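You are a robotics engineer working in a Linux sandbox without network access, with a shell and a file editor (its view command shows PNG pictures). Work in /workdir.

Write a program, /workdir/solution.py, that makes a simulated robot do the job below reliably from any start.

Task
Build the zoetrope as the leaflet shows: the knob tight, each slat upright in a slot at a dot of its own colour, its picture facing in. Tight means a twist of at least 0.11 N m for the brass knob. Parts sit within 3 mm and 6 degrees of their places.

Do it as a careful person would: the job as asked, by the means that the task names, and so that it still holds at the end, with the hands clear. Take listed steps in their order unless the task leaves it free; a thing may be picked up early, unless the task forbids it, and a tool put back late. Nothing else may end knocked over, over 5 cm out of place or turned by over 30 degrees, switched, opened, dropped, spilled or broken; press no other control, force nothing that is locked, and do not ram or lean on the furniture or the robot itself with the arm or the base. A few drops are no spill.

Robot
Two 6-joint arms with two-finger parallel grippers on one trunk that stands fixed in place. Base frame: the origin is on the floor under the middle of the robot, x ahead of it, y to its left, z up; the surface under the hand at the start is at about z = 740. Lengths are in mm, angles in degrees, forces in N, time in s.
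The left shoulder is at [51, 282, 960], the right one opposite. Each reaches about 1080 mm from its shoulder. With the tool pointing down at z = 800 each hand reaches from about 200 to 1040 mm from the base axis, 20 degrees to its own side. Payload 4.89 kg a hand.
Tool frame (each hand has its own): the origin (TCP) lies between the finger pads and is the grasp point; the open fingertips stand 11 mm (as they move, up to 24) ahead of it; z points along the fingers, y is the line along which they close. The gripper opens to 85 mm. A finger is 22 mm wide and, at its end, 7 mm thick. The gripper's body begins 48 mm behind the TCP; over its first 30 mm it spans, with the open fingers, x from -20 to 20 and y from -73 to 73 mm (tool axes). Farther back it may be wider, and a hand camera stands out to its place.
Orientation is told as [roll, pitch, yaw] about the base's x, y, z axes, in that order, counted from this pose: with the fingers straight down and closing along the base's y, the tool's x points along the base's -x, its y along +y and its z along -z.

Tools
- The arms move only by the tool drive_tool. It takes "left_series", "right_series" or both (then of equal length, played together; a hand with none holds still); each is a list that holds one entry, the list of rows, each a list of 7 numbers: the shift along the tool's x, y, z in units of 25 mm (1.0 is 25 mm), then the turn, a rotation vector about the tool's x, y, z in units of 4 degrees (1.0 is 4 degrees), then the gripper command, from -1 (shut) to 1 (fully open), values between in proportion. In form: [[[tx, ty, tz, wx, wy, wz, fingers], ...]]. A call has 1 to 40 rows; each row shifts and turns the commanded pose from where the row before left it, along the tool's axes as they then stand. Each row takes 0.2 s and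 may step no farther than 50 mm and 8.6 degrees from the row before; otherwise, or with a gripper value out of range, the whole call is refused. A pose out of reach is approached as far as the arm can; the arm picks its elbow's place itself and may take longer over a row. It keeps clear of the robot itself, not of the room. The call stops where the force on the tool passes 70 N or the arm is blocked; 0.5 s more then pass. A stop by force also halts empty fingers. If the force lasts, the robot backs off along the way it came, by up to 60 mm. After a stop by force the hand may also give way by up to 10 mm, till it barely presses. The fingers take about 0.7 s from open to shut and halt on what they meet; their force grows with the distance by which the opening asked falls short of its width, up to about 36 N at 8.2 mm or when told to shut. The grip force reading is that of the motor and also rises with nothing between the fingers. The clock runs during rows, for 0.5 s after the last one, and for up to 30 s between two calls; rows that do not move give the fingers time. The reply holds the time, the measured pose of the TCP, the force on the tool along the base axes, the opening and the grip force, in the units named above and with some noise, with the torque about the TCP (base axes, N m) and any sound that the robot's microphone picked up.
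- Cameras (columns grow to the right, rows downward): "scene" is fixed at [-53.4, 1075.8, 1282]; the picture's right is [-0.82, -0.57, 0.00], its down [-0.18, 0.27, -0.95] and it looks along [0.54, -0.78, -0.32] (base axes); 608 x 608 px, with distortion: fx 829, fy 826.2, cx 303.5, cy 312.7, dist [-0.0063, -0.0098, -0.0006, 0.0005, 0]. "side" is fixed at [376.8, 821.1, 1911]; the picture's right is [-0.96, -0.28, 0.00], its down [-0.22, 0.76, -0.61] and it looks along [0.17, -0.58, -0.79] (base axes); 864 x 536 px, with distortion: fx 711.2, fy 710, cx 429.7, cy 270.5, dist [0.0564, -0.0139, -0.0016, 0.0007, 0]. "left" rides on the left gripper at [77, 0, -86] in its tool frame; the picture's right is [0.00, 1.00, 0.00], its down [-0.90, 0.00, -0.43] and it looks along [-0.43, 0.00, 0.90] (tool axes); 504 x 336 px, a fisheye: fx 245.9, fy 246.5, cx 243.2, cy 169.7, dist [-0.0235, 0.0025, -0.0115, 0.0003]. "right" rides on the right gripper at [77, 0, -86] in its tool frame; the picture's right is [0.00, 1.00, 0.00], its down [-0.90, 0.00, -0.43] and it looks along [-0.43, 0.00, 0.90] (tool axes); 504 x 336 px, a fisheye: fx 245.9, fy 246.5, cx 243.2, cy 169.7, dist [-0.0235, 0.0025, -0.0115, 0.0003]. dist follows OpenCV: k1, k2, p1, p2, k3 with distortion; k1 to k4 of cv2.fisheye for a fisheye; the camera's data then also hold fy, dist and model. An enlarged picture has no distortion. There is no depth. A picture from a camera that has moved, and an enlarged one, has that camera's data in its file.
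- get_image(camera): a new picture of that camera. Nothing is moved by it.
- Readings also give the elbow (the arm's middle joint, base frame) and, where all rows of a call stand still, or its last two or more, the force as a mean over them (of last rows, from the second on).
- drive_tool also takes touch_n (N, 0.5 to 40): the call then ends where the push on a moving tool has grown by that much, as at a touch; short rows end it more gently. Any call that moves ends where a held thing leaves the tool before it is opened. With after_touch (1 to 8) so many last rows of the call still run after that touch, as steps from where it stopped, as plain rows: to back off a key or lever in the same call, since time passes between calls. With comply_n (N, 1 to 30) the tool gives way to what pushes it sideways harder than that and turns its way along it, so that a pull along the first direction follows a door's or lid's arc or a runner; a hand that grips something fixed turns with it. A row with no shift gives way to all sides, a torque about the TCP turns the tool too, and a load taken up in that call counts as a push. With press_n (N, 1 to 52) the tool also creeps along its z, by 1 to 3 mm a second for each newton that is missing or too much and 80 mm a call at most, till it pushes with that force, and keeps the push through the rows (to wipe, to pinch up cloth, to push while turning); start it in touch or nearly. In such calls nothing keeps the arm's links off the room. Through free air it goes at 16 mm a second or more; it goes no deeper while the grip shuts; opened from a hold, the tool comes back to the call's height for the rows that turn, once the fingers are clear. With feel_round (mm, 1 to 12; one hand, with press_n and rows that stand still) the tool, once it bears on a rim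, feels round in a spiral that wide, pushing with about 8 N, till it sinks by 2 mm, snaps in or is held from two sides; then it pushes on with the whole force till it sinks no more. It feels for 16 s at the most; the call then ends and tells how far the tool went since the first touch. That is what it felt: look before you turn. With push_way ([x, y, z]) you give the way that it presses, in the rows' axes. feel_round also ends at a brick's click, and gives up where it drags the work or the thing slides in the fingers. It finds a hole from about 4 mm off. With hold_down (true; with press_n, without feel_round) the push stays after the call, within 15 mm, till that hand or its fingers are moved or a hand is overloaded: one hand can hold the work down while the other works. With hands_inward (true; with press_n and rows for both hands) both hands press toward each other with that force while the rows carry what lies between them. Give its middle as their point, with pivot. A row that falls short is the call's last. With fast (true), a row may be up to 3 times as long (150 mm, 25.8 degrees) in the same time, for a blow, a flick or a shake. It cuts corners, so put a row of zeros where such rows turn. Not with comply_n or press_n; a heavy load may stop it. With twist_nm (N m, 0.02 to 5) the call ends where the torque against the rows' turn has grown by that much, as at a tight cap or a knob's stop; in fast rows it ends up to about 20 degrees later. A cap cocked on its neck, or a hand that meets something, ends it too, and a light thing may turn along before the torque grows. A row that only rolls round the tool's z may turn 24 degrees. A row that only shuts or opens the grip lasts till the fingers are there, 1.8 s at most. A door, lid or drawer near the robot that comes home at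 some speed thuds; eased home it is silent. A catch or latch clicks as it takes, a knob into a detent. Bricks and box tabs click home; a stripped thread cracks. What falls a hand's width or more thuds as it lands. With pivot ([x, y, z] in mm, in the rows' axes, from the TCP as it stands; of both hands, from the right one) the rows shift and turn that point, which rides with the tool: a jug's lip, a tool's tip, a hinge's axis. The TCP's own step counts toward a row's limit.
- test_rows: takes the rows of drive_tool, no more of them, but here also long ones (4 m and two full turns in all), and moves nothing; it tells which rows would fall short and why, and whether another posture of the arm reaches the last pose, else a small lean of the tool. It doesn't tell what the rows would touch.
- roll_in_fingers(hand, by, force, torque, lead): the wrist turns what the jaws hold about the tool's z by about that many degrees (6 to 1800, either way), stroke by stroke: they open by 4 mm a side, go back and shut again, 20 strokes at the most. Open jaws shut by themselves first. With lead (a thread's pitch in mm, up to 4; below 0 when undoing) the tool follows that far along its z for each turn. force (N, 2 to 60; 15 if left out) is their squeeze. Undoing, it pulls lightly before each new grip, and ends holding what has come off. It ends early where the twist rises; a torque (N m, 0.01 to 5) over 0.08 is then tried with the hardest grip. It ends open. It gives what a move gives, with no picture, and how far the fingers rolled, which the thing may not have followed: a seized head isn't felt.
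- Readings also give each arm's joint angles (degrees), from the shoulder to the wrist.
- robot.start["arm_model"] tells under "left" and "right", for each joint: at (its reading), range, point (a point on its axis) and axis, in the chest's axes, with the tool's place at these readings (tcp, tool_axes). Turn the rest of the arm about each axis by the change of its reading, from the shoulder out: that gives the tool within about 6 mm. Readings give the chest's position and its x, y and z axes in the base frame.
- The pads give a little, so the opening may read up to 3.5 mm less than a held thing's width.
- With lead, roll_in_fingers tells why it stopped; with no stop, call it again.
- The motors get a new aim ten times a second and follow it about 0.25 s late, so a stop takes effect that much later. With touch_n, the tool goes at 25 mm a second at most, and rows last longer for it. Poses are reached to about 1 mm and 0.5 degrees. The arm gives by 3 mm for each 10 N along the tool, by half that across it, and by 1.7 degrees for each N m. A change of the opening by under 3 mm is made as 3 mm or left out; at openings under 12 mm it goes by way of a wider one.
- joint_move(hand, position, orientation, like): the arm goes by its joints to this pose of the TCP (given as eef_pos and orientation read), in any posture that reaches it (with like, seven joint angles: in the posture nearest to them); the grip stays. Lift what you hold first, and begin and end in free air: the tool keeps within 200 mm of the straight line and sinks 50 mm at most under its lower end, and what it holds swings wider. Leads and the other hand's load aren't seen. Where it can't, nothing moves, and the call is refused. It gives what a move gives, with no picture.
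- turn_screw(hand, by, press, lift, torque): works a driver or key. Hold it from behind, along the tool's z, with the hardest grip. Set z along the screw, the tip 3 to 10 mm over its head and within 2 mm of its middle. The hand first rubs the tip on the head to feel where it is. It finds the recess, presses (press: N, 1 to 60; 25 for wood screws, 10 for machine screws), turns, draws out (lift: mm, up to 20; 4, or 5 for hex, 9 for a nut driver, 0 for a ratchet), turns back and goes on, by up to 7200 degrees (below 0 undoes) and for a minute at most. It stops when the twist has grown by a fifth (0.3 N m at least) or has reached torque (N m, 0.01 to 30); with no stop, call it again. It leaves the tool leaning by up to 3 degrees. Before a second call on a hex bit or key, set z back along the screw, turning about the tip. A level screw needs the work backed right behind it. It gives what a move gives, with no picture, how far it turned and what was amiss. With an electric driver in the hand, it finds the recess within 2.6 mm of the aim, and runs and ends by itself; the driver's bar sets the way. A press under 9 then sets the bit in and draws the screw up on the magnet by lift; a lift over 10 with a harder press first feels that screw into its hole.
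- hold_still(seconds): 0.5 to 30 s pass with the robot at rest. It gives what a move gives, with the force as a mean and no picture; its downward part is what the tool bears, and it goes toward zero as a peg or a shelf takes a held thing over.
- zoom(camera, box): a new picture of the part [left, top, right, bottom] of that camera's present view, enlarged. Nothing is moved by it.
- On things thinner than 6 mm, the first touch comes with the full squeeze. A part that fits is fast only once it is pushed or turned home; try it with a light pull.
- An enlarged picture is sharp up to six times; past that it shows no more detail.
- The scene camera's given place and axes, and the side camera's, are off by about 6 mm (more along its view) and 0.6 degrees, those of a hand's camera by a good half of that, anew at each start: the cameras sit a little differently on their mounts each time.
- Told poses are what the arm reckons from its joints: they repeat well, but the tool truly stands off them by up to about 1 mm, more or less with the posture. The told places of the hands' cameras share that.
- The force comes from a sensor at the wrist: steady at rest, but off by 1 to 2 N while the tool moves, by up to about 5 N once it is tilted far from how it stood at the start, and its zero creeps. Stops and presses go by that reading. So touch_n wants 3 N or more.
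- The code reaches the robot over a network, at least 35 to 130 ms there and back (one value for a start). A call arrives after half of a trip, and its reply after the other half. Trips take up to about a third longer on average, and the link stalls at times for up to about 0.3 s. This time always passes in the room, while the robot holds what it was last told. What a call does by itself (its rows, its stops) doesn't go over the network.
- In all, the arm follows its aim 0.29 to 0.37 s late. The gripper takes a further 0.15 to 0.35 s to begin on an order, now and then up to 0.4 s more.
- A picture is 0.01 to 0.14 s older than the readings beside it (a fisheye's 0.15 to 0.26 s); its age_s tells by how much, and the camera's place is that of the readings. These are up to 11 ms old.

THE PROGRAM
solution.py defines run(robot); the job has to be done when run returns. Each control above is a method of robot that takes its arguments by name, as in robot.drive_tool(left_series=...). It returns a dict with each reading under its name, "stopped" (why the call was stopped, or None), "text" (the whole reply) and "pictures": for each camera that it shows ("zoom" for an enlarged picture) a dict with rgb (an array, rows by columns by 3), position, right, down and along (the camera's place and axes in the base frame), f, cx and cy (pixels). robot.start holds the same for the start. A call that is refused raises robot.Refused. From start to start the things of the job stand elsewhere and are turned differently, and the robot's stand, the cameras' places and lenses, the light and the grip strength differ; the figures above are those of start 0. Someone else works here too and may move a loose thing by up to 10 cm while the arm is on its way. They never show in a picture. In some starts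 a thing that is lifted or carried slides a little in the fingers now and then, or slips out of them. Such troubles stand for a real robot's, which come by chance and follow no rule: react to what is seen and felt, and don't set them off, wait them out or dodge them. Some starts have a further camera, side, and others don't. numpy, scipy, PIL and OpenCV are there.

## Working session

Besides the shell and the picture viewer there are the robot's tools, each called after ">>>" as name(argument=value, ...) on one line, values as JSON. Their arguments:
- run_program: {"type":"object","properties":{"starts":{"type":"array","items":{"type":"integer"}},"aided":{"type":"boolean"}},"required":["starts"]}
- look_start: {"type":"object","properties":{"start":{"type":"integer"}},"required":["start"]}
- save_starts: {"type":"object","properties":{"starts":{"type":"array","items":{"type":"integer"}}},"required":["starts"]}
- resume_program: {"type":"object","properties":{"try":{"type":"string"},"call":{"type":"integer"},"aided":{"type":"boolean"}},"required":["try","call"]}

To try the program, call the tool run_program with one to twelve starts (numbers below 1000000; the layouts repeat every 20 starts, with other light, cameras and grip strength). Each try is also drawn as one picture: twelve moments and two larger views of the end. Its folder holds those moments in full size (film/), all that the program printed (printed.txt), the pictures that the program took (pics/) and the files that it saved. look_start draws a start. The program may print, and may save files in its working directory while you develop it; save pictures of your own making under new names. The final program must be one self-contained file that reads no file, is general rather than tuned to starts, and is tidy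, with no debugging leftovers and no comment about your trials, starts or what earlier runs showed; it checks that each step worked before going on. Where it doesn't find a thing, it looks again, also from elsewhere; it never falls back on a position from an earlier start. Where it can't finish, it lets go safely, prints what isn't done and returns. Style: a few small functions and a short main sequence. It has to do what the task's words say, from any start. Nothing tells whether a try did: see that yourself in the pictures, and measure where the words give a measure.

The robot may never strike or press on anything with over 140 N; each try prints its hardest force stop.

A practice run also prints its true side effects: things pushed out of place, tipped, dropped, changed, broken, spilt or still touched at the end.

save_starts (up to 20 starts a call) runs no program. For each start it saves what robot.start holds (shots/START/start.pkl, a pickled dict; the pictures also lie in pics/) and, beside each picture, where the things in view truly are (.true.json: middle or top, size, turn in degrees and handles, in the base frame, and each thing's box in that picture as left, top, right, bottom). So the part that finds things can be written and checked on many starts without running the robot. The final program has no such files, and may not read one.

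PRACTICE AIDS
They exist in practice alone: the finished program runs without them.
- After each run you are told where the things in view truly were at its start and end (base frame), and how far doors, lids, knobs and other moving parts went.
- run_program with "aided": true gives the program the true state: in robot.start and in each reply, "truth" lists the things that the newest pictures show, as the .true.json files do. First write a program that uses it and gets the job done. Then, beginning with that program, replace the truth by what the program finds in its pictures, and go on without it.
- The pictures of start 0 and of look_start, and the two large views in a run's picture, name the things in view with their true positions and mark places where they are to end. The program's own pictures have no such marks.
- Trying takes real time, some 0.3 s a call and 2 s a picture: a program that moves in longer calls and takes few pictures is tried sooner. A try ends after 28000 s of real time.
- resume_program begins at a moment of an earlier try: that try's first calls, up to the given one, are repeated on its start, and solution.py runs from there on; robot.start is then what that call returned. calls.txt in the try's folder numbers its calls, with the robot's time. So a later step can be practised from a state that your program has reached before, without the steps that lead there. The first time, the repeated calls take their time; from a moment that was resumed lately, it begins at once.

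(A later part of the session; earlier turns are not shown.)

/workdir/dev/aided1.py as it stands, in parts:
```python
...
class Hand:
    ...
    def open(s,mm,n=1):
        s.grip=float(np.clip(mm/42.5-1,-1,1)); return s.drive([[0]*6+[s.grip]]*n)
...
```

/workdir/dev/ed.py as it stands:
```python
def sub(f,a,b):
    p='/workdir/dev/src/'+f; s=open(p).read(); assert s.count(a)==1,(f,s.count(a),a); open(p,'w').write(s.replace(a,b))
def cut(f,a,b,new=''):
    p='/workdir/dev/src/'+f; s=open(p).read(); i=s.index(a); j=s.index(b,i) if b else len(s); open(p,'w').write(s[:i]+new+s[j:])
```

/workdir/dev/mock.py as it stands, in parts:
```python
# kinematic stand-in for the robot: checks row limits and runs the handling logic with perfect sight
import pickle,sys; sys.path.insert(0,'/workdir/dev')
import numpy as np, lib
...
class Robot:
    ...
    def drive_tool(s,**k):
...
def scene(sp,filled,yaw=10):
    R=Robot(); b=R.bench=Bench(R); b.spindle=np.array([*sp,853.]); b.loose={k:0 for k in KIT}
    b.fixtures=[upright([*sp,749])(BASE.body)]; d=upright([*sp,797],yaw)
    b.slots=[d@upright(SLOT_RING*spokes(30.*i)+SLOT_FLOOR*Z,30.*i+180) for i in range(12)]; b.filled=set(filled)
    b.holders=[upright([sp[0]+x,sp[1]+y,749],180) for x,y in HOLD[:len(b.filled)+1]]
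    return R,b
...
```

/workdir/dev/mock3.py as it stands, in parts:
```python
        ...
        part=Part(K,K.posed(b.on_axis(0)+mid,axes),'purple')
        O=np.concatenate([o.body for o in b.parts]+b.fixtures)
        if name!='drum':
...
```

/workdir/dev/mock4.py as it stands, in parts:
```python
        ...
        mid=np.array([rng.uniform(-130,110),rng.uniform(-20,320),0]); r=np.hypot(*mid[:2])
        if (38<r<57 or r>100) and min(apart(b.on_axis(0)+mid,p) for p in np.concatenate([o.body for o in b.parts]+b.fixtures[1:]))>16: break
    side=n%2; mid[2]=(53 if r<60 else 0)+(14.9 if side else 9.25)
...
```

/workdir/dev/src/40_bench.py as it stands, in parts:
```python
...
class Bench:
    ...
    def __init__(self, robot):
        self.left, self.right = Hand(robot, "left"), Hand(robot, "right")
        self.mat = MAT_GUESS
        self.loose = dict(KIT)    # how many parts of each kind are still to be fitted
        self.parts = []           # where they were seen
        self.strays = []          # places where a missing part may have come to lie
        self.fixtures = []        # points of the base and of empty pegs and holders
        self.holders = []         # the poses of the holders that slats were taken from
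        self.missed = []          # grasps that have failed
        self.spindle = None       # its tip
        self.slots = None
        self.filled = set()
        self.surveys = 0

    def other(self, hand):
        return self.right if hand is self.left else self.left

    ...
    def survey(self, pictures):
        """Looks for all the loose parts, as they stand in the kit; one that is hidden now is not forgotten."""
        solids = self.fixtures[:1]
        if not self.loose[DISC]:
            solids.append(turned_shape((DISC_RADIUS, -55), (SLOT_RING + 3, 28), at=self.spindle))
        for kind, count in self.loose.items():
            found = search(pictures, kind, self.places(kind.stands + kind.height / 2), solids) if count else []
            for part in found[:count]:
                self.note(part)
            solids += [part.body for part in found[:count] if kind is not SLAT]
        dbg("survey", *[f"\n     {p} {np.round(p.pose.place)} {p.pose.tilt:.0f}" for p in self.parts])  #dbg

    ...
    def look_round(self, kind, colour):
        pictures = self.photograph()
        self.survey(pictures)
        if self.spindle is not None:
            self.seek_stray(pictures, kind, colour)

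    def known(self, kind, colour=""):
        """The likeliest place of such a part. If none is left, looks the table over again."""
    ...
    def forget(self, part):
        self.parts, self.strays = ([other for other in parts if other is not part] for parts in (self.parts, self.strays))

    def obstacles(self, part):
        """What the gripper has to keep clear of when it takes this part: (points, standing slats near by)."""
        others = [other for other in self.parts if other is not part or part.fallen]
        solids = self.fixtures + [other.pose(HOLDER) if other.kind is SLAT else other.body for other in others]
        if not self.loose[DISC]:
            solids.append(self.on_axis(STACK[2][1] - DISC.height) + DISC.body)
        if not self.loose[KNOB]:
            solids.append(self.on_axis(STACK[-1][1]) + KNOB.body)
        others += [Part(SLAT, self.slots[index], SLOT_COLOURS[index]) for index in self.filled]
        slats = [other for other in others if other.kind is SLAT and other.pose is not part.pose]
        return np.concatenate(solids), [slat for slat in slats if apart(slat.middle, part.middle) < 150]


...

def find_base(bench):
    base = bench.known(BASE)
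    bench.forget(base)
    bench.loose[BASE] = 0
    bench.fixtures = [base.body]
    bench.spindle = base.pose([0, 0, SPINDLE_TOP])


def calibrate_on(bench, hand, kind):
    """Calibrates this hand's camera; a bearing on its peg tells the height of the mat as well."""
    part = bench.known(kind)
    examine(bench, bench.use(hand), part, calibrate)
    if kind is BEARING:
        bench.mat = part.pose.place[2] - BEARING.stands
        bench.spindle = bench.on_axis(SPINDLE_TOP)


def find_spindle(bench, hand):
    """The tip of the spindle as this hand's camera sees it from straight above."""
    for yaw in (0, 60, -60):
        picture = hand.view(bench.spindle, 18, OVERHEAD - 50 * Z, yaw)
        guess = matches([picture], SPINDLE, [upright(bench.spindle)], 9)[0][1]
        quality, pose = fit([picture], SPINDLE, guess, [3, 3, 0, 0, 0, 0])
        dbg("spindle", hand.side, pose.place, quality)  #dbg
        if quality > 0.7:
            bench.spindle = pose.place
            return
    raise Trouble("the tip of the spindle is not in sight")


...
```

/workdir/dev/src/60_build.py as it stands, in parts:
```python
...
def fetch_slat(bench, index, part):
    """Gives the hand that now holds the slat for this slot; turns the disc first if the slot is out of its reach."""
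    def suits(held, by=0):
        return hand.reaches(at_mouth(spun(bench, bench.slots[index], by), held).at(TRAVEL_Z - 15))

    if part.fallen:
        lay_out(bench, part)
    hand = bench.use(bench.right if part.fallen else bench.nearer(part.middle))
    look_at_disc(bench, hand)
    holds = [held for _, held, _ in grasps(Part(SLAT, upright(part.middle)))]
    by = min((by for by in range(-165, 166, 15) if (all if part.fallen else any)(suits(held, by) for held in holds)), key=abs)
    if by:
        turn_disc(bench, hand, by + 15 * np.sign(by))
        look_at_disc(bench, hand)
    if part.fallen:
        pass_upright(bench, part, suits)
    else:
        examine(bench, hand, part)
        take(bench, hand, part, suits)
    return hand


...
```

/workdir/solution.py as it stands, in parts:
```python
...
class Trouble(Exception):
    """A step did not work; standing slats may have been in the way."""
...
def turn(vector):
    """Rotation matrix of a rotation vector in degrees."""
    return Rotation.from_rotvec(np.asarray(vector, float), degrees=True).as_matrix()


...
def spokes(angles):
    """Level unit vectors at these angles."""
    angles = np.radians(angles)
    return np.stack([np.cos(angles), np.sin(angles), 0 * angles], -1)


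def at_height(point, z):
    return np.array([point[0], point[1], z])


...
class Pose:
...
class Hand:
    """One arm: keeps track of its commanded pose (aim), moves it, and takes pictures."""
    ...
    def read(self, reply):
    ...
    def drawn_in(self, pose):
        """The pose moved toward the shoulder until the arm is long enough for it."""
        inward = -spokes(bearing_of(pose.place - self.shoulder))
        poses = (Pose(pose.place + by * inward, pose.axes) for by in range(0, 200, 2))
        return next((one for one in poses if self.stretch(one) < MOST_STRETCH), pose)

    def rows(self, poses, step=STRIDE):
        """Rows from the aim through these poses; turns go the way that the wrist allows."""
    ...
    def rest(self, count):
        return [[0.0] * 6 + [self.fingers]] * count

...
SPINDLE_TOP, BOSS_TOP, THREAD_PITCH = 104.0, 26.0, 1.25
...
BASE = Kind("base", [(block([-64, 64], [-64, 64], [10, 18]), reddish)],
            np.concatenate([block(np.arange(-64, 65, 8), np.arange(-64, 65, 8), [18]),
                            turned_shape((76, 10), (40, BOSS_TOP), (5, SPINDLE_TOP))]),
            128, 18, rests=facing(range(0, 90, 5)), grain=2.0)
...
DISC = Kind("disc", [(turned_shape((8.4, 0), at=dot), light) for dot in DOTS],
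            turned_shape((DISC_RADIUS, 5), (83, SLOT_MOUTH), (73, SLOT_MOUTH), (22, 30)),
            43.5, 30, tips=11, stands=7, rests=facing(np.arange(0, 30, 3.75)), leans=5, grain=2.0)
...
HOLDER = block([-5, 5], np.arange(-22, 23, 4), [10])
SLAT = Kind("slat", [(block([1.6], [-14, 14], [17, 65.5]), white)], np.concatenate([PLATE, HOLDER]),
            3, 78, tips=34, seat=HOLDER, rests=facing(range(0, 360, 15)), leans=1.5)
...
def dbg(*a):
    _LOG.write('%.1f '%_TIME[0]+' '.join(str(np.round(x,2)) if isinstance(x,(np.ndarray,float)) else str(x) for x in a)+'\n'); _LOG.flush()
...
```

```bash
cd /workdir/dev; cat > /tmp/e.py <<'E'
import sys; sys.path.insert(0,'/workdir/dev')
from ed import *
sub('40_bench.py','''        self.fixtures = []        # points of the base and of empty pegs and holders
''','''        self.base = []            # its points, once it is found
        self.fixtures = []        # points of empty pegs and holders
''')
sub('40_bench.py','solids = self.fixtures[:1]','solids = list(self.base)')
sub('40_bench.py','''        solids = self.fixtures + [other.pose(HOLDER) if other.kind is SLAT else other.body for other in others]
''','''        solids = self.base + self.fixtures + [one.pose(HOLDER) if one.kind is SLAT else one.body for one in others]
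''')
cut('40_bench.py','def find_base','def calibrate_on','''def find_base(bench):
    bench.base, bench.loose[BASE] = [], 1
    base = bench.known(BASE)
    bench.forget(base)
    bench.base, bench.loose[BASE] = [base.body], 0
    bench.spindle = at_height(base.pose.place, bench.mat + SPINDLE_TOP)


''')
sub('40_bench.py','''    raise Trouble("the tip of the spindle is not in sight")''','''    if bench.loose[DISC]:
        find_base(bench)
    raise Trouble("the tip of the spindle is not in sight")''')
sub('40_bench.py','''        if self.spindle is not None:
            self.seek_stray''','''        if kind is not BASE:
            self.seek_stray''')
sub('60_build.py','''    by = min((by for by in range(-165, 166, 15) if (all if part.fallen else any)(suits(held, by) for held in holds)), key=abs)
''','''    turns = (by for by in range(-165, 166, 15) if (all if part.fallen else any)(suits(held, by) for held in holds))
    by = min(turns, key=abs, default=0)
''')
E
python /tmp/e.py; sed -i 's/b.fixtures=\[upright(\[\*sp,749\])(BASE.body)\]/b.base=[upright([*sp,749])(BASE.body)]/' mock.py; sed -i 's/b.fixtures\[1:\]/b.fixtures/' mock4.py; sed -i 's/+b.fixtures)$/+b.fixtures+b.base)/' mock3.py
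cat > t_inject3.py <<'E'
# dev only: lets go of parts on purpose during the carry, to exercise the recovery
_drive=Hand.drive; _INJ={}
def _inject(self,rows,**o):
    I=_INJ
    if not I:
        rng=I['rng']=np.random.default_rng(int(abs(self.robot.start['pictures']['left']['position'][0]*1000+self.robot.start['pictures']['left']['f']*977))+3)
        I.update(knob=1,collar=int(rng.random()<0.6),disc=int(rng.random()<0.25),slots={int(rng.integers(2,7)),int(rng.integers(7,12))})
    if self.held is not None and not o and _sys._getframe(2).f_code.co_name=='travel':
        f=_sys._getframe(3); rng=I['rng']; name=self.held.kind.name; share=None; lean=0; place=None
        if f.f_code.co_name=='bring_to_spindle' and I.get(name):
            I[name]-=1; share=0 if rng.random()<0.6 else rng.uniform(0.2,0.7); lean=rng.uniform(0,50) if name in('knob','collar') else 0
            if lean and self.side=='left' and rng.random()<0.5: share=0; place=at_height(f.f_locals['bench'].spindle+[rng.uniform(5,50),rng.uniform(170,330),0],925)
        if f.f_code.co_name=='insert_slat' and f.f_locals['index'] in I['slots']:
            I['slots'].remove(f.f_locals['index']); share=rng.uniform(0.55,1.05)
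        if share is not None:
            k=int((len(rows)-2)*share)
            if k: _drive(self,rows[:k]); self.aim=self.pose
            if lean:
                goal=self.drawn_in(Pose(self.aim.place if place is None else at_height(place,975),turn(lean*spokes(rng.uniform(0,360)))@self.aim.axes)); _drive(self,self.rows([goal])+self.rest(2))
            w=self.gap; dbg('INJECT drop',self.held,self.pose.place,'lean %.0f'%lean,'filled',len(f.f_locals['bench'].filled))
            self.robot.drive_tool(**{self.side+'_series':[[[0.0]*6+[min((w+8)/42.5-1,1)]]]}); self.robot.hold_still(seconds=2)
            want=(self.held.colour+' '+name).strip()
            dbg('LANDED',[(t['centre'],t['tilt']) for t in self.robot.get_image(camera='scene').get('truth',[]) if want in t['name']])
            return _drive(self,self.rest(5))
    return _drive(self,rows,**o)
Hand.drive=_inject
E
python build.py t_inject3.py; python mock2.py | cut -c1-100; python - <<'E'
import ast,builtins
src=open('/workdir/solution.py').read(); t=ast.parse(src)
names={n.id for n in ast.walk(t) if isinstance(n,ast.Name) and isinstance(n.ctx,ast.Load)}
defs={n.id for n in ast.walk(t) if isinstance(n,ast.Name) and not isinstance(n.ctx,ast.Load)}|{n.name for n in ast.walk(t) if isinstance(n,(ast.FunctionDef,ast.ClassDef))}|{a.arg for a in ast.walk(t) if isinstance(a,ast.arg)}|{(a.asname or a.name) for a in ast.walk(t) if isinstance(a,ast.alias)}|{h.name for h in ast.walk(t) if isinstance(h,ast.ExceptHandler)}
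print('undefined',names-defs-set(dir(builtins)))
E
```

```text
61 ok filled 12 stretch 305-725 wrist 139 [' -0.6 of 3', ' 1.4 of 2', ' 7.5 of 2']
65 ok filled 12 stretch 394-811 wrist 87 [' -5.3 of 4', ' 1.5 of 2', ' 7.5 of 2']
69 ok filled 11 stretch 267-635 wrist 107 [' -22.3 of ', 'T', ' 6.3 of 2', ' -10.3 of ', ' 1.3 of 2'
70 ok filled 10 stretch 381-810 wrist 158 [' -27.3 of ', 'T', ' 6.0 of 2', ' 6.2 of 2', ' -3.3 of 1'
68 ok filled 8 stretch 264-701 wrist 125 [' -53.2 of ', 'T', ' 7.0 of 2', ' 7.3 of 1', ' 6.1 of 2', 
undefined set()
```

>>> run_program(starts=[78,79,80,81,82,83,84,85,86,87,88,89], aided=true)

```text
start 78: the program ran to its end; ended at 754 s after 350 calls; force stops 0; side effects: none; picture: runs/025_start78/film.png
truly, at the start (base frame, mm): brass collar middle [763.0, 189.0, 758.0], turned 63.0 degrees; ball bearing middle [575.0, 200.0, 760.0], turned -90.0 degrees; ball bearing middle [575.0, 262.0, 760.0], turned -90.0 degrees; thick nylon washer middle [575.0, 322.0, 760.0], turned -90.0 degrees; black drum disc middle [728.0, -333.0, 770.0], turned -21.0 degrees; red slat middle [805.0, 211.0, 788.0], turned -90.0 degrees; orange slat middle [575.0, -162.0, 788.0], turned -90.0 degrees; yellow slat middle [715.0, 277.0, 788.0], turned -90.0 degrees; green slat middle [575.0, -360.0, 788.0], turned -90.0 degrees; blue slat middle [805.0, 343.0, 788.0], turned -90.0 degrees; purple slat middle [715.0, 145.0, 788.0], turned -90.0 degrees; red slat middle [575.0, -228.0, 788.0], turned -90.0 degrees; orange slat middle [715.0, 343.0, 788.0], turned -90.0 degrees; yellow slat middle [805.0, 277.0, 788.0], turned -90.0 degrees; green slat middle [715.0, 211.0, 788.0], turned -90.0 degrees; blue slat middle [805.0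, 145.0, 788.0], turned -90.0 degrees
truly, at the end (base frame, mm): brass collar middle [719.0, 245.0, 763.0], turned 26.0 degrees; ball bearing middle [575.0, 200.0, 760.0], turned -90.0 degrees; ball bearing middle [575.0, 262.0, 760.0], turned -90.0 degrees; thick nylon washer middle [575.0, 322.0, 760.0], turned -90.0 degrees; black drum disc middle [728.0, -333.0, 770.0], turned -21.0 degrees; red slat middle [805.0, 211.0, 788.0], turned -90.0 degrees; orange slat middle [575.0, -162.0, 788.0], turned -90.0 degrees; yellow slat middle [716.0, 303.0, 778.0], turned -22.0 degrees; green slat middle [575.0, -360.0, 788.0], turned -90.0 degrees; blue slat middle [805.0, 343.0, 788.0], turned -90.0 degrees; purple slat middle [715.0, 145.0, 788.0], turned -90.0 degrees; red slat middle [575.0, -228.0, 788.0], turned -90.0 degrees; orange slat middle [715.0, 383.0, 774.0], turned 90.0 degrees; yellow slat middle [805.0, 277.0, 788.0], turned -90.0 degrees; green slat middle [679.0, 110.0, 750.0], turned 10.0 degrees; blue slat middle [805.0, 145.0, 788.0], turned -90.0 degrees
Checking whether it fell on to the spindle: the collar slipped out of the fingers
Not done: the green slat is in the way of the collar, so the later steps were left out

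start 79: the program ran to its end; ended at 3849 s after 1909 calls; force stops 0; side effects: zo slat7 on the floor; picture: runs/025_start79/film.png
truly, at the start (base frame, mm): brass collar middle [586.0, 94.0, 758.0], turned -59.0 degrees; ball bearing middle [625.0, 250.0, 760.0], turned -90.0 degrees; ball bearing middle [625.0, 312.0, 760.0], turned -90.0 degrees; thick nylon washer middle [625.0, 372.0, 760.0], turned -90.0 degrees; black drum disc middle [823.0, -280.0, 771.0], turned -168.0 degrees; red slat middle [855.0, 261.0, 788.0], turned -90.0 degrees; orange slat middle [625.0, -112.0, 788.0], turned -90.0 degrees; yellow slat middle [765.0, 327.0, 788.0], turned -90.0 degrees; green slat middle [625.0, -310.0, 788.0], turned -90.0 degrees; blue slat middle [855.0, 393.0, 788.0], turned -90.0 degrees; purple slat middle [765.0, 195.0, 788.0], turned -90.0 degrees; red slat middle [625.0, -178.0, 788.0], turned -90.0 degrees; orange slat middle [765.0, 393.0, 788.0], turned -90.0 degrees; yellow slat middle [855.0, 327.0, 788.0], turned -90.0 degrees; green slat middle [765.0, 261.0, 788.0], turned -90.0 degrees; blue slat middle [855.0, 195.0, 788.0], turned -90.0 degrees
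truly, at the end (base frame, mm): brass collar middle [740.0, 40.0, 784.0], turned -22.0 degrees; ball bearing middle [740.0, 40.0, 828.0], turned -105.0 degrees; ball bearing middle [740.0, 40.0, 797.0], turned -106.0 degrees; thick nylon washer middle [740.0, 40.0, 837.0], turned -109.0 degrees; black drum disc middle [740.0, 40.0, 812.0], turned 42.0 degrees; red slat middle [792.0, -18.0, 841.0], turned -138.0 degrees; orange slat middle [756.0, -35.0, 841.0], turned -168.0 degrees; yellow slat middle [764.0, 114.0, 841.0], turned -18.0 degrees; green slat middle [683.0, -11.0, 841.0], turned 132.0 degrees; blue slat middle [664.0, 23.0, 840.0], turned 102.0 degrees; purple slat middle [812.0, 16.0, 842.0], turned -108.0 degrees; red slat middle [688.0, 98.0, 840.0], turned 42.0 degrees; orange slat middle [783.0, 694.0, 1.0], turned 55.0 degrees; yellow slat middle [716.0, -34.0, 841.0], turned 162.0 degrees; green slat middle [797.0, 91.0, 841.0], turned -48.0 degrees; blue slat middle [816.0, 56.0, 841.0], turned -78.0 degrees
Checking whether it fell on to the spindle: the collar slipped out of the fingers
Checking whether it fell on to the spindle: the knob slipped out of the fingers
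Leaving a slot for later: the orange fallen slat is not where it was seen
Leaving a slot for later: the orange fallen slat is not where it was seen
Leaving a slot for later: the orange fallen slat is not where it was seen
Not done: one orange slat is not in its slot

start 80: the program ran to its end; ended at 4388 s after 2062 calls; force stops 0; side effects: none; picture: runs/025_start80/film.png
truly, at the start (base frame, mm): brass collar middle [506.0, 126.0, 758.0], turned 78.0 degrees; ball bearing middle [525.0, 250.0, 760.0], turned -90.0 degrees; ball bearing middle [525.0, 312.0, 760.0], turned -90.0 degrees; thick nylon washer middle [525.0, 372.0, 760.0], turned -90.0 degrees; black drum disc middle [695.0, -251.0, 772.0], turned 38.0 degrees; red slat middle [755.0, 261.0, 788.0], turned -90.0 degrees; orange slat middle [525.0, -112.0, 788.0], turned -90.0 degrees; yellow slat middle [665.0, 327.0, 788.0], turned -90.0 degrees; green slat middle [525.0, -310.0, 788.0], turned -90.0 degrees; blue slat middle [755.0, 393.0, 788.0], turned -90.0 degrees; purple slat middle [665.0, 195.0, 788.0], turned -90.0 degrees; red slat middle [525.0, -178.0, 788.0], turned -90.0 degrees; orange slat middle [665.0, 393.0, 788.0], turned -90.0 degrees; yellow slat middle [755.0, 327.0, 788.0], turned -90.0 degrees; green slat middle [665.0, 261.0, 788.0], turned -90.0 degrees; blue slat middle [755.0, 195.0, 788.0], turned -90.0 degrees
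truly, at the end (base frame, mm): brass collar middle [640.0, 40.0, 784.0], turned 76.0 degrees; ball bearing middle [640.0, 40.0, 828.0], turned -107.0 degrees; ball bearing middle [640.0, 40.0, 797.0], turned -106.0 degrees; thick nylon washer middle [640.0, 40.0, 837.0], turned -126.0 degrees; black drum disc middle [640.0, 40.0, 812.0], turned 119.0 degrees; red slat middle [571.0, 1.0, 841.0], turned 119.0 degrees; orange slat middle [564.0, 41.0, 841.0], turned 89.0 degrees; yellow slat middle [573.0, 79.0, 841.0], turned 59.0 degrees; green slat middle [602.0, 108.0, 841.0], turned 29.0 degrees; blue slat middle [639.0, -38.0, 841.0], turned 179.0 degrees; purple slat middle [601.0, -27.0, 841.0], turned 149.0 degrees; red slat middle [707.0, 77.0, 841.0], turned -61.0 degrees; orange slat middle [718.0, 39.0, 841.0], turned -91.0 degrees; yellow slat middle [708.0, 0.0, 841.0], turned -121.0 degrees; green slat middle [679.0, -29.0, 841.0], turned -151.0 degrees; blue slat middle [641.0, 118.0, 841.0], turned -1.0 degrees
Checking whether it fell on to the spindle: the disc slipped out of the fingers
Checking whether it fell on to the spindle: the knob slipped out of the fingers
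Leaving a slot for later: the fingers missed the blue slat
The zoetrope is built.

start 81: the program ran to its end; ended at 2865 s after 1340 calls; force stops 0; side effects: none; picture: runs/025_start81/film.png
truly, at the start (base frame, mm): brass collar middle [818.0, -99.0, 758.0], turned -159.0 degrees; ball bearing middle [575.0, 200.0, 760.0], turned -90.0 degrees; ball bearing middle [575.0, 262.0, 760.0], turned -90.0 degrees; thick nylon washer middle [575.0, 322.0, 760.0], turned -90.0 degrees; black drum disc middle [714.0, -345.0, 770.0], turned -92.0 degrees; red slat middle [805.0, 211.0, 788.0], turned -90.0 degrees; orange slat middle [575.0, -162.0, 788.0], turned -90.0 degrees; yellow slat middle [715.0, 277.0, 788.0], turned -90.0 degrees; green slat middle [575.0, -360.0, 788.0], turned -90.0 degrees; blue slat middle [805.0, 343.0, 788.0], turned -90.0 degrees; purple slat middle [715.0, 145.0, 788.0], turned -90.0 degrees; red slat middle [575.0, -228.0, 788.0], turned -90.0 degrees; orange slat middle [715.0, 343.0, 788.0], turned -90.0 degrees; yellow slat middle [805.0, 277.0, 788.0], turned -90.0 degrees; green slat middle [715.0, 211.0, 788.0], turned -90.0 degrees; blue slat middle [805.0, 145.0, 788.0], turned -90.0 degrees
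truly, at the end (base frame, mm): brass collar middle [690.0, -10.0, 784.0], turned -31.0 degrees; ball bearing middle [690.0, -10.0, 828.0], turned -107.0 degrees; ball bearing middle [690.0, -10.0, 797.0], turned -122.0 degrees; thick nylon washer middle [690.0, -10.0, 837.0], turned -127.0 degrees; black drum disc middle [690.0, -10.0, 812.0], turned -65.0 degrees; red slat middle [620.0, -44.0, 841.0], turned 115.0 degrees; orange slat middle [613.0, -4.0, 841.0], turned 85.0 degrees; yellow slat middle [756.0, -56.0, 841.0], turned -125.0 degrees; green slat middle [723.0, -81.0, 841.0], turned -155.0 degrees; blue slat middle [696.0, 66.0, 841.0], turned -5.0 degrees; purple slat middle [734.0, 54.0, 841.0], turned -35.0 degrees; red slat middle [760.0, 23.0, 841.0], turned -65.0 degrees; orange slat middle [768.0, -16.0, 841.0], turned -95.0 degrees; yellow slat middle [627.0, 33.0, 841.0], turned 55.0 degrees; green slat middle [656.0, 60.0, 841.0], turned 25.0 degrees; blue slat middle [684.0, -87.0, 841.0], turned 175.0 degrees
Checking whether it fell on to the spindle: the collar slipped out of the fingers
Checking whether it fell on to the spindle: the knob slipped out of the fingers
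The zoetrope is built.

start 82: the program ran to its end; ended at 5504 s after 2815 calls; force stops 0; side effects: none; picture: runs/025_start82/film.png
truly, at the start (base frame, mm): brass collar middle [737.0, -214.0, 758.0], turned 164.0 degrees; ball bearing middle [625.0, 150.0, 760.0], turned -90.0 degrees; ball bearing middle [625.0, 212.0, 760.0], turned -90.0 degrees; thick nylon washer middle [625.0, 272.0, 760.0], turned -90.0 degrees; black drum disc middle [811.0, -408.0, 769.0], turned -37.0 degrees; red slat middle [855.0, 161.0, 788.0], turned -90.0 degrees; orange slat middle [625.0, -212.0, 788.0], turned -90.0 degrees; yellow slat middle [765.0, 227.0, 788.0], turned -90.0 degrees; green slat middle [625.0, -410.0, 788.0], turned -90.0 degrees; blue slat middle [855.0, 293.0, 788.0], turned -90.0 degrees; purple slat middle [765.0, 95.0, 788.0], turned -90.0 degrees; red slat middle [625.0, -278.0, 788.0], turned -90.0 degrees; orange slat middle [765.0, 293.0, 788.0], turned -90.0 degrees; yellow slat middle [855.0, 227.0, 788.0], turned -90.0 degrees; green slat middle [765.0, 161.0, 788.0], turned -90.0 degrees; blue slat middle [855.0, 95.0, 788.0], turned -90.0 degrees
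truly, at the end (base frame, mm): brass collar middle [734.0, -60.0, 784.0], turned 177.0 degrees; ball bearing middle [734.0, -60.0, 797.0], turned -104.0 degrees; ball bearing middle [734.0, -59.0, 828.0], turned -120.0 degrees; thick nylon washer middle [734.0, -59.0, 837.0], turned -139.0 degrees; black drum disc middle [734.0, -60.0, 812.0], turned -104.0 degrees; red slat middle [659.0, -41.0, 841.0], turned 76.0 degrees; orange slat middle [678.0, -6.0, 840.0], turned 46.0 degrees; yellow slat middle [712.0, 17.0, 840.0], turned 16.0 degrees; green slat middle [716.0, -133.0, 842.0], turned 166.0 degrees; blue slat middle [790.0, -2.0, 840.0], turned -44.0 degrees; purple slat middle [757.0, 97.0, 788.0], turned -89.0 degrees; red slat middle [810.0, -78.0, 841.0], turned -104.0 degrees; orange slat middle [791.0, -113.0, 842.0], turned -134.0 degrees; yellow slat middle [755.0, -133.0, 842.0], turned -164.0 degrees; green slat middle [754.0, 18.0, 840.0], turned -14.0 degrees; blue slat middle [682.0, -115.0, 842.0], turned 136.0 degrees
Checking whether it fell on to the spindle: the knob slipped out of the fingers
Leaving a slot for later: the orange fallen slat is not where it was seen
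Leaving a slot for later: the green fallen slat is not where it was seen
Leaving a slot for later: the fingers missed the purple slat
Leaving a slot for later: the green fallen slat is not where it was seen
Leaving a slot for later: the fingers missed the purple slat
Not done: one purple slat is not in its slot

start 83: the program ran to its end; ended at 2192 s after 1058 calls; force stops 0; side effects: none; picture: runs/025_start83/film.png
truly, at the start (base frame, mm): brass collar middle [524.0, -208.0, 758.0], turned 11.0 degrees; ball bearing middle [525.0, 100.0, 760.0], turned -90.0 degrees; ball bearing middle [525.0, 162.0, 760.0], turned -90.0 degrees; thick nylon washer middle [525.0, 222.0, 760.0], turned -90.0 degrees; black drum disc middle [688.0, -448.0, 770.0], turned -54.0 degrees; red slat middle [755.0, 111.0, 788.0], turned -90.0 degrees; orange slat middle [525.0, -262.0, 788.0], turned -90.0 degrees; yellow slat middle [665.0, 177.0, 788.0], turned -90.0 degrees; green slat middle [525.0, -460.0, 788.0], turned -90.0 degrees; blue slat middle [755.0, 243.0, 788.0], turned -90.0 degrees; purple slat middle [665.0, 45.0, 788.0], turned -90.0 degrees; red slat middle [525.0, -328.0, 788.0], turned -90.0 degrees; orange slat middle [665.0, 243.0, 788.0], turned -90.0 degrees; yellow slat middle [755.0, 177.0, 788.0], turned -90.0 degrees; green slat middle [665.0, 111.0, 788.0], turned -90.0 degrees; blue slat middle [755.0, 45.0, 788.0], turned -90.0 degrees
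truly, at the end (base frame, mm): brass collar middle [640.0, -110.0, 784.0], turned -73.0 degrees; ball bearing middle [640.0, -110.0, 828.0], turned -94.0 degrees; ball bearing middle [641.0, -110.0, 797.0], turned -105.0 degrees; thick nylon washer middle [641.0, -109.0, 837.0], turned -121.0 degrees; black drum disc middle [641.0, -110.0, 812.0], turned -32.0 degrees; red slat middle [683.0, -44.0, 841.0], turned -32.0 degrees; orange slat middle [572.0, -146.0, 841.0], turned 118.0 degrees; yellow slat middle [719.0, -113.0, 841.0], turned -92.0 degrees; green slat middle [575.0, -69.0, 841.0], turned 58.0 degrees; blue slat middle [678.0, -181.0, 841.0], turned -152.0 degrees; purple slat middle [638.0, -188.0, 841.0], turned 178.0 degrees; red slat middle [598.0, -177.0, 841.0], turned 148.0 degrees; orange slat middle [710.0, -74.0, 841.0], turned -62.0 degrees; yellow slat middle [563.0, -107.0, 841.0], turned 88.0 degrees; green slat middle [706.0, -152.0, 841.0], turned -122.0 degrees; blue slat middle [605.0, -43.0, 841.0], turned 28.0 degrees
Checking whether it fell on to the spindle: the collar slipped out of the fingers
Checking whether it fell on to the spindle: the knob slipped out of the fingers
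The zoetrope is built.

start 84: the program ran to its end; ended at 2341 s after 1129 calls; force stops 0; side effects: none; picture: runs/025_start84/film.png
truly, at the start (base frame, mm): brass collar middle [381.0, -48.0, 758.0], turned 112.0 degrees; ball bearing middle [475.0, 100.0, 760.0], turned -90.0 degrees; ball bearing middle [475.0, 162.0, 760.0], turned -90.0 degrees; thick nylon washer middle [475.0, 222.0, 760.0], turned -90.0 degrees; black drum disc middle [665.0, -398.0, 772.0], turned 60.0 degrees; red slat middle [705.0, 111.0, 788.0], turned -90.0 degrees; orange slat middle [475.0, -262.0, 788.0], turned -90.0 degrees; yellow slat middle [615.0, 177.0, 788.0], turned -90.0 degrees; green slat middle [475.0, -460.0, 788.0], turned -90.0 degrees; blue slat middle [705.0, 243.0, 788.0], turned -90.0 degrees; purple slat middle [615.0, 45.0, 788.0], turned -90.0 degrees; red slat middle [475.0, -328.0, 788.0], turned -90.0 degrees; orange slat middle [615.0, 243.0, 788.0], turned -90.0 degrees; yellow slat middle [705.0, 177.0, 788.0], turned -90.0 degrees; green slat middle [615.0, 111.0, 788.0], turned -90.0 degrees; blue slat middle [705.0, 45.0, 788.0], turned -90.0 degrees
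truly, at the end (base frame, mm): brass collar middle [590.0, -110.0, 784.0], turned 91.0 degrees; ball bearing middle [590.0, -110.0, 828.0], turned -104.0 degrees; ball bearing middle [590.0, -110.0, 797.0], turned -105.0 degrees; thick nylon washer middle [590.0, -110.0, 837.0], turned -106.0 degrees; black drum disc middle [590.0, -110.0, 812.0], turned 93.0 degrees; red slat middle [668.0, -107.0, 841.0], turned -87.0 degrees; orange slat middle [660.0, -146.0, 841.0], turned -117.0 degrees; yellow slat middle [548.0, -45.0, 841.0], turned 33.0 degrees; green slat middle [594.0, -188.0, 841.0], turned -177.0 degrees; blue slat middle [555.0, -180.0, 841.0], turned 153.0 degrees; purple slat middle [656.0, -68.0, 841.0], turned -57.0 degrees; red slat middle [512.0, -114.0, 841.0], turned 93.0 degrees; orange slat middle [521.0, -75.0, 841.0], turned 63.0 degrees; yellow slat middle [633.0, -176.0, 841.0], turned -147.0 degrees; green slat middle [587.0, -32.0, 841.0], turned 3.0 degrees; blue slat middle [625.0, -42.0, 841.0], turned -27.0 degrees
Checking whether it fell on to the spindle: the knob slipped out of the fingers
The zoetrope is built.

start 85: the program ran to its end; ended at 1665 s after 810 calls; force stops 0; side effects: none; picture: runs/025_start85/film.png
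truly, at the start (base frame, mm): brass collar middle [656.0, 74.0, 758.0], turned 175.0 degrees; ball bearing middle [675.0, 200.0, 760.0], turned -90.0 degrees; ball bearing middle [675.0, 262.0, 760.0], turned -90.0 degrees; thick nylon washer middle [675.0, 322.0, 760.0], turned -90.0 degrees; black drum disc middle [792.0, -190.0, 771.0], turned 180.0 degrees; red slat middle [905.0, 211.0, 788.0], turned -90.0 degrees; orange slat middle [675.0, -162.0, 788.0], turned -90.0 degrees; yellow slat middle [815.0, 277.0, 788.0], turned -90.0 degrees; green slat middle [675.0, -360.0, 788.0], turned -90.0 degrees; blue slat middle [905.0, 343.0, 788.0], turned -90.0 degrees; purple slat middle [815.0, 145.0, 788.0], turned -90.0 degrees; red slat middle [675.0, -228.0, 788.0], turned -90.0 degrees; orange slat middle [815.0, 343.0, 788.0], turned -90.0 degrees; yellow slat middle [905.0, 277.0, 788.0], turned -90.0 degrees; green slat middle [815.0, 211.0, 788.0], turned -90.0 degrees; blue slat middle [905.0, 145.0, 788.0], turned -90.0 degrees
truly, at the end (base frame, mm): brass collar middle [791.0, -150.0, 784.0], turned -127.0 degrees; ball bearing middle [791.0, -150.0, 797.0], turned -90.0 degrees; ball bearing middle [677.0, 123.0, 760.0], turned -90.0 degrees; thick nylon washer middle [677.0, 183.0, 760.0], turned -90.0 degrees; black drum disc middle [788.0, -232.0, 814.0], turned 134.0 degrees; red slat middle [906.0, 71.0, 788.0], turned -90.0 degrees; orange slat middle [674.0, -301.0, 788.0], turned -90.0 degrees; yellow slat middle [817.0, 137.0, 788.0], turned -90.0 degrees; green slat middle [673.0, -499.0, 788.0], turned -90.0 degrees; blue slat middle [907.0, 203.0, 788.0], turned -90.0 degrees; purple slat middle [816.0, 5.0, 788.0], turned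 -90.0 degrees; red slat middle [674.0, -367.0, 788.0], turned -90.0 degrees; orange slat middle [817.0, 203.0, 788.0], turned -90.0 degrees; yellow slat middle [907.0, 137.0, 788.0], turned -90.0 degrees; green slat middle [816.0, 71.0, 788.0], turned -90.0 degrees; blue slat middle [906.0, 5.0, 788.0], turned -90.0 degrees
Checking whether it fell on to the spindle: the collar slipped out of the fingers
Checking whether it fell on to the spindle: the disc slipped out of the fingers
Not done: the disc is not where it was seen, so the later steps were left out

start 86: the program ran to its end; ended at 2803 s after 1401 calls; force stops 0; side effects: none; picture: runs/025_start86/film.png
truly, at the start (base frame, mm): brass collar middle [828.0, 33.0, 758.0], turned 104.0 degrees; ball bearing middle [575.0, 200.0, 760.0], turned -90.0 degrees; ball bearing middle [575.0, 262.0, 760.0], turned -90.0 degrees; thick nylon washer middle [575.0, 322.0, 760.0], turned -90.0 degrees; black drum disc middle [721.0, -372.0, 768.0], turned 67.0 degrees; red slat middle [805.0, 211.0, 788.0], turned -90.0 degrees; orange slat middle [575.0, -162.0, 788.0], turned -90.0 degrees; yellow slat middle [715.0, 277.0, 788.0], turned -90.0 degrees; green slat middle [575.0, -360.0, 788.0], turned -90.0 degrees; blue slat middle [805.0, 343.0, 788.0], turned -90.0 degrees; purple slat middle [715.0, 145.0, 788.0], turned -90.0 degrees; red slat middle [575.0, -228.0, 788.0], turned -90.0 degrees; orange slat middle [715.0, 343.0, 788.0], turned -90.0 degrees; yellow slat middle [805.0, 277.0, 788.0], turned -90.0 degrees; green slat middle [715.0, 211.0, 788.0], turned -90.0 degrees; blue slat middle [805.0, 145.0, 788.0], turned -90.0 degrees
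truly, at the end (base frame, mm): brass collar middle [690.0, -10.0, 784.0], turned 78.0 degrees; ball bearing middle [690.0, -10.0, 828.0], turned -106.0 degrees; ball bearing middle [690.0, -10.0, 797.0], turned -120.0 degrees; thick nylon washer middle [690.0, -10.0, 837.0], turned -119.0 degrees; black drum disc middle [690.0, -10.0, 812.0], turned 75.0 degrees; red slat middle [765.0, -30.0, 841.0], turned -105.0 degrees; orange slat middle [634.0, 45.0, 841.0], turned 45.0 degrees; yellow slat middle [710.0, -85.0, 840.0], turned -165.0 degrees; green slat middle [709.0, 64.0, 842.0], turned -15.0 degrees; blue slat middle [633.0, -67.0, 840.0], turned 135.0 degrees; purple slat middle [765.0, 10.0, 842.0], turned -75.0 degrees; red slat middle [614.0, 10.0, 841.0], turned 75.0 degrees; orange slat middle [745.0, -65.0, 841.0], turned -135.0 degrees; yellow slat middle [670.0, 63.0, 842.0], turned 15.0 degrees; green slat middle [669.0, -86.0, 840.0], turned 165.0 degrees; blue slat middle [743.0, 44.0, 842.0], turned -45.0 degrees
Checking whether it fell on to the spindle: the collar slipped out of the fingers
Checking whether it fell on to the spindle: the knob slipped out of the fingers
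The zoetrope is built.

start 87: the program ran to its end; ended at 2786 s after 1344 calls; force stops 0; side effects: none; picture: runs/025_start87/film.png
truly, at the start (base frame, mm): brass collar middle [575.0, -170.0, 758.0], turned -149.0 degrees; ball bearing middle [625.0, 200.0, 760.0], turned -90.0 degrees; ball bearing middle [625.0, 262.0, 760.0], turned -90.0 degrees; thick nylon washer middle [625.0, 322.0, 760.0], turned -90.0 degrees; black drum disc middle [848.0, -310.0, 771.0], turned 102.0 degrees; red slat middle [855.0, 211.0, 788.0], turned -90.0 degrees; orange slat middle [625.0, -162.0, 788.0], turned -90.0 degrees; yellow slat middle [765.0, 277.0, 788.0], turned -90.0 degrees; green slat middle [625.0, -360.0, 788.0], turned -90.0 degrees; blue slat middle [855.0, 343.0, 788.0], turned -90.0 degrees; purple slat middle [765.0, 145.0, 788.0], turned -90.0 degrees; red slat middle [625.0, -228.0, 788.0], turned -90.0 degrees; orange slat middle [765.0, 343.0, 788.0], turned -90.0 degrees; yellow slat middle [855.0, 277.0, 788.0], turned -90.0 degrees; green slat middle [765.0, 211.0, 788.0], turned -90.0 degrees; blue slat middle [855.0, 145.0, 788.0], turned -90.0 degrees
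truly, at the end (base frame, mm): brass collar middle [740.0, -10.0, 784.0], turned 42.0 degrees; ball bearing middle [740.0, -10.0, 828.0], turned -107.0 degrees; ball bearing middle [741.0, -10.0, 797.0], turned -120.0 degrees; thick nylon washer middle [740.0, -10.0, 837.0], turned -125.0 degrees; black drum disc middle [740.0, -10.0, 812.0], turned 103.0 degrees; red slat middle [666.0, -27.0, 842.0], turned 103.0 degrees; orange slat middle [815.0, -32.0, 841.0], turned -106.0 degrees; yellow slat middle [794.0, -66.0, 841.0], turned -137.0 degrees; green slat middle [722.0, 67.0, 840.0], turned 13.0 degrees; blue slat middle [719.0, -83.0, 842.0], turned 163.0 degrees; purple slat middle [685.0, -62.0, 842.0], turned 133.0 degrees; red slat middle [818.0, 9.0, 840.0], turned -77.0 degrees; orange slat middle [665.0, 13.0, 841.0], turned 73.0 degrees; yellow slat middle [687.0, 47.0, 841.0], turned 43.0 degrees; green slat middle [759.0, -86.0, 842.0], turned -167.0 degrees; blue slat middle [764.0, 67.0, 840.0], turned -17.0 degrees
Checking whether it fell on to the spindle: the collar slipped out of the fingers
Checking whether it fell on to the spindle: the disc slipped out of the fingers
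Checking whether it fell on to the spindle: the knob slipped out of the fingers
Checking whether it fell on to the spindle: the knob slipped out of the fingers
The zoetrope is built.

start 88: the program ran to its end; ended at 3320 s after 1639 calls; force stops 0; side effects: none; picture: runs/025_start88/film.png
truly, at the start (base frame, mm): brass collar middle [791.0, 184.0, 758.0], turned 151.0 degrees; ball bearing middle [525.0, 200.0, 760.0], turned -90.0 degrees; ball bearing middle [525.0, 262.0, 760.0], turned -90.0 degrees; thick nylon washer middle [525.0, 322.0, 760.0], turned -90.0 degrees; black drum disc middle [648.0, -229.0, 772.0], turned -103.0 degrees; red slat middle [755.0, 211.0, 788.0], turned -90.0 degrees; orange slat middle [525.0, -162.0, 788.0], turned -90.0 degrees; yellow slat middle [665.0, 277.0, 788.0], turned -90.0 degrees; green slat middle [525.0, -360.0, 788.0], turned -90.0 degrees; blue slat middle [755.0, 343.0, 788.0], turned -90.0 degrees; purple slat middle [665.0, 145.0, 788.0], turned -90.0 degrees; red slat middle [525.0, -228.0, 788.0], turned -90.0 degrees; orange slat middle [665.0, 343.0, 788.0], turned -90.0 degrees; yellow slat middle [755.0, 277.0, 788.0], turned -90.0 degrees; green slat middle [665.0, 211.0, 788.0], turned -90.0 degrees; blue slat middle [755.0, 145.0, 788.0], turned -90.0 degrees
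truly, at the end (base frame, mm): brass collar middle [640.0, -10.0, 784.0], turned 113.0 degrees; ball bearing middle [640.0, -10.0, 828.0], turned -108.0 degrees; ball bearing middle [641.0, -10.0, 797.0], turned -121.0 degrees; thick nylon washer middle [640.0, -10.0, 837.0], turned -125.0 degrees; black drum disc middle [641.0, -10.0, 812.0], turned -76.0 degrees; red slat middle [716.0, 8.0, 841.0], turned -76.0 degrees; orange slat middle [566.0, 11.0, 841.0], turned 74.0 degrees; yellow slat middle [695.0, -66.0, 842.0], turned -136.0 degrees; green slat middle [621.0, 67.0, 840.0], turned 14.0 degrees; blue slat middle [663.0, 66.0, 840.0], turned -16.0 degrees; purple slat middle [698.0, 45.0, 840.0], turned -46.0 degrees; red slat middle [565.0, -28.0, 841.0], turned 104.0 degrees; orange slat middle [715.0, -32.0, 841.0], turned -106.0 degrees; yellow slat middle [585.0, 47.0, 840.0], turned 44.0 degrees; green slat middle [659.0, -84.0, 842.0], turned -166.0 degrees; blue slat middle [619.0, -83.0, 842.0], turned 164.0 degrees
Checking whether it fell on to the spindle: the disc slipped out of the fingers
Checking whether it fell on to the spindle: the knob slipped out of the fingers
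The zoetrope is built.

start 89: the program ran to its end; ended at 2538 s after 1237 calls; force stops 0; side effects: none; picture: runs/025_start89/film.png
truly, at the start (base frame, mm): brass collar middle [664.0, 279.0, 758.0], turned -115.0 degrees; ball bearing middle [475.0, 150.0, 760.0], turned -90.0 degrees; ball bearing middle [475.0, 212.0, 760.0], turned -90.0 degrees; thick nylon washer middle [475.0, 272.0, 760.0], turned -90.0 degrees; black drum disc middle [664.0, -277.0, 772.0], turned 96.0 degrees; red slat middle [705.0, 161.0, 788.0], turned -90.0 degrees; orange slat middle [475.0, -212.0, 788.0], turned -90.0 degrees; yellow slat middle [615.0, 227.0, 788.0], turned -90.0 degrees; green slat middle [475.0, -410.0, 788.0], turned -90.0 degrees; blue slat middle [705.0, 293.0, 788.0], turned -90.0 degrees; purple slat middle [615.0, 95.0, 788.0], turned -90.0 degrees; red slat middle [475.0, -278.0, 788.0], turned -90.0 degrees; orange slat middle [615.0, 293.0, 788.0], turned -90.0 degrees; yellow slat middle [705.0, 227.0, 788.0], turned -90.0 degrees; green slat middle [615.0, 161.0, 788.0], turned -90.0 degrees; blue slat middle [705.0, 95.0, 788.0], turned -90.0 degrees
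truly, at the end (base frame, mm): brass collar middle [590.0, -60.0, 784.0], turned -136.0 degrees; ball bearing middle [590.0, -60.0, 797.0], turned -104.0 degrees; ball bearing middle [590.0, -60.0, 828.0], turned -106.0 degrees; thick nylon washer middle [590.0, -60.0, 837.0], turned -148.0 degrees; black drum disc middle [590.0, -60.0, 812.0], turned 105.0 degrees; red slat middle [666.0, -40.0, 841.0], turned -75.0 degrees; orange slat middle [666.0, -81.0, 841.0], turned -105.0 degrees; yellow slat middle [537.0, -6.0, 841.0], turned 45.0 degrees; green slat middle [570.0, 16.0, 841.0], turned 15.0 degrees; blue slat middle [611.0, 15.0, 841.0], turned -15.0 degrees; purple slat middle [536.0, -114.0, 841.0], turned 135.0 degrees; red slat middle [516.0, -80.0, 841.0], turned 105.0 degrees; orange slat middle [515.0, -40.0, 841.0], turned 75.0 degrees; yellow slat middle [647.0, -116.0, 841.0], turned -135.0 degrees; green slat middle [610.0, -136.0, 841.0], turned -165.0 degrees; blue slat middle [570.0, -135.0, 841.0], turned 165.0 degrees
Checking whether it fell on to the spindle: the disc slipped out of the fingers
Checking whether it fell on to the spindle: the disc slipped out of the fingers
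Checking whether it fell on to the spindle: the knob slipped out of the fingers
The zoetrope is built.
```

```bash
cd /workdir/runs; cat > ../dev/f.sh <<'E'
#!/bin/bash
# usage: f.sh run from to [extra grep -v]
awk -v a=$2 -v b=$3 '$1+0>=a && $1+0<=b' /workdir/runs/$1/debug.txt | grep -v '   \. \|photograph' | sed 's/look<view<//; s/view_of<//; s/<bring_to_spindle//' | grep -v "${4:-zzzz}" | cut -c1-150
E
chmod +x ../dev/f.sh; grep -n 'INJECT\|LANDED\|TROUBLE' 025_start85/debug.txt | cut -c1-150; t=$(grep 'INJECT drop disc' 025_start85/debug.txt | cut -d' ' -f1); ../dev/f.sh 025_start85 $t $(python -c "print($t+260)") | head -60
```

```text
148:232.5 INJECT drop collar [655.9  73.8 974.3] lean 30 filled 0
149:232.5 LANDED [([701.0, 73.0, 759.0], 90)]
160:257.2 TROUBLE thread the collar is not on the spindle
404:637.5 INJECT drop disc [791.2 -65.9 973.1] lean 0 filled 0
405:637.5 LANDED [([790.0, -118.0, 778.0], 9)]
416:659.9 TROUBLE thread the disc is not on the spindle
601:948.7 TROUBLE thread the disc did not go into its place
674:1022.6 TROUBLE thread the tip of the spindle is not in sight
691:1069.8 TROUBLE thread the disc is not where it was seen
827:1287.0 TROUBLE thread the disc did not go into its place
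904:1358.0 TROUBLE thread the tip of the spindle is not in sight
921:1404.6 TROUBLE thread the disc is not where it was seen
979:1447.1 TROUBLE thread no disc is in sight
1107:1602.5 TROUBLE thread the tip of the spindle is not in sight
1132:1660.1 TROUBLE thread the disc is not where it was seen
637.5 INJECT drop disc [791.2 -65.9 973.1] lean 0 filled 0
637.5 LANDED [([790.0, -118.0, 778.0], 9)]
658.2 felt top -7.62 False
659.9 TROUBLE thread the disc is not on the spindle
703.8 survey 
703.8 strays 
738.4    pic 80 find_spindle<find_upright
738.4 spindle right [790.8  -10.54 852.89] 1.0
741.8    pic 81 confirm<examine
741.8 confirm disc [ 789.64 -119.2   778.93] 1.0 
745.8    pic 82 measure<examine
750.5    pic 83 measure<examine
750.5 measure disc [ 789.46 -118.96  779.31] tilt 9.14 0.99
750.5 take disc merit 2.4 of 22
750.5 grasp [ 789.49 -121.78  796.86] yaw 82.25 lean 9.14 width 43.5
768.3 HELD gripped black drum disc off [-0.81  0.58  1.45] tilt 9 gap 42.5
776.5 HELD lifted black drum disc off [-0.31 -0.27  1.45] tilt 17 gap 42.5
785.3 sunk disc (0.0, 0.0, 0) -4.11 of 59.0 moved [ 0.08 -0.05]
793.2 sunk disc (-2.2, 0.0, 0) -3.81 of 59.0 moved [-0.09  0.21]
801.0 sunk disc (0.0, -2.2, 0) -4.41 of 59.0 moved [ 0.42 -0.22]
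808.9 sunk disc (0.0, 2.2, 0) -4.01 of 59.0 moved [-0.06 -0.28]
816.8 sunk disc (2.2, 0.0, 0) -4.41 of 59.0 moved [-0.35  0.29]
824.8 sunk disc (-2.2, -2.2, 0) -3.71 of 59.0 moved [0.15 0.54]
832.9 sunk disc (-2.2, 2.2, 0) -3.71 of 59.0 moved [0.07 0.38]
840.9 sunk disc (2.2, -2.2, 0) -4.41 of 59.0 moved [0.29 0.12]
848.9 sunk disc (2.2, 2.2, 0) -3.61 of 59.0 moved [ 0.21 -0.14]
857.0 sunk disc (-4.4, 0.0, 0) -3.11 of 59.0 moved [-0.56  0.07]
865.2 sunk disc (0.0, -4.4, 0) -3.81 of 59.0 moved [-0.14  0.  ]
873.5 sunk disc (0.0, 4.4, 0) -2.31 of 59.0 moved [-0.4   0.29]
881.6 sunk disc (4.4, 0.0, 0) -4.41 of 59.0 moved [0.43 0.23]
889.9 sunk disc (-4.4, -2.2, 0) -3.11 of 59.0 moved [-0.12 -0.3 ]
```

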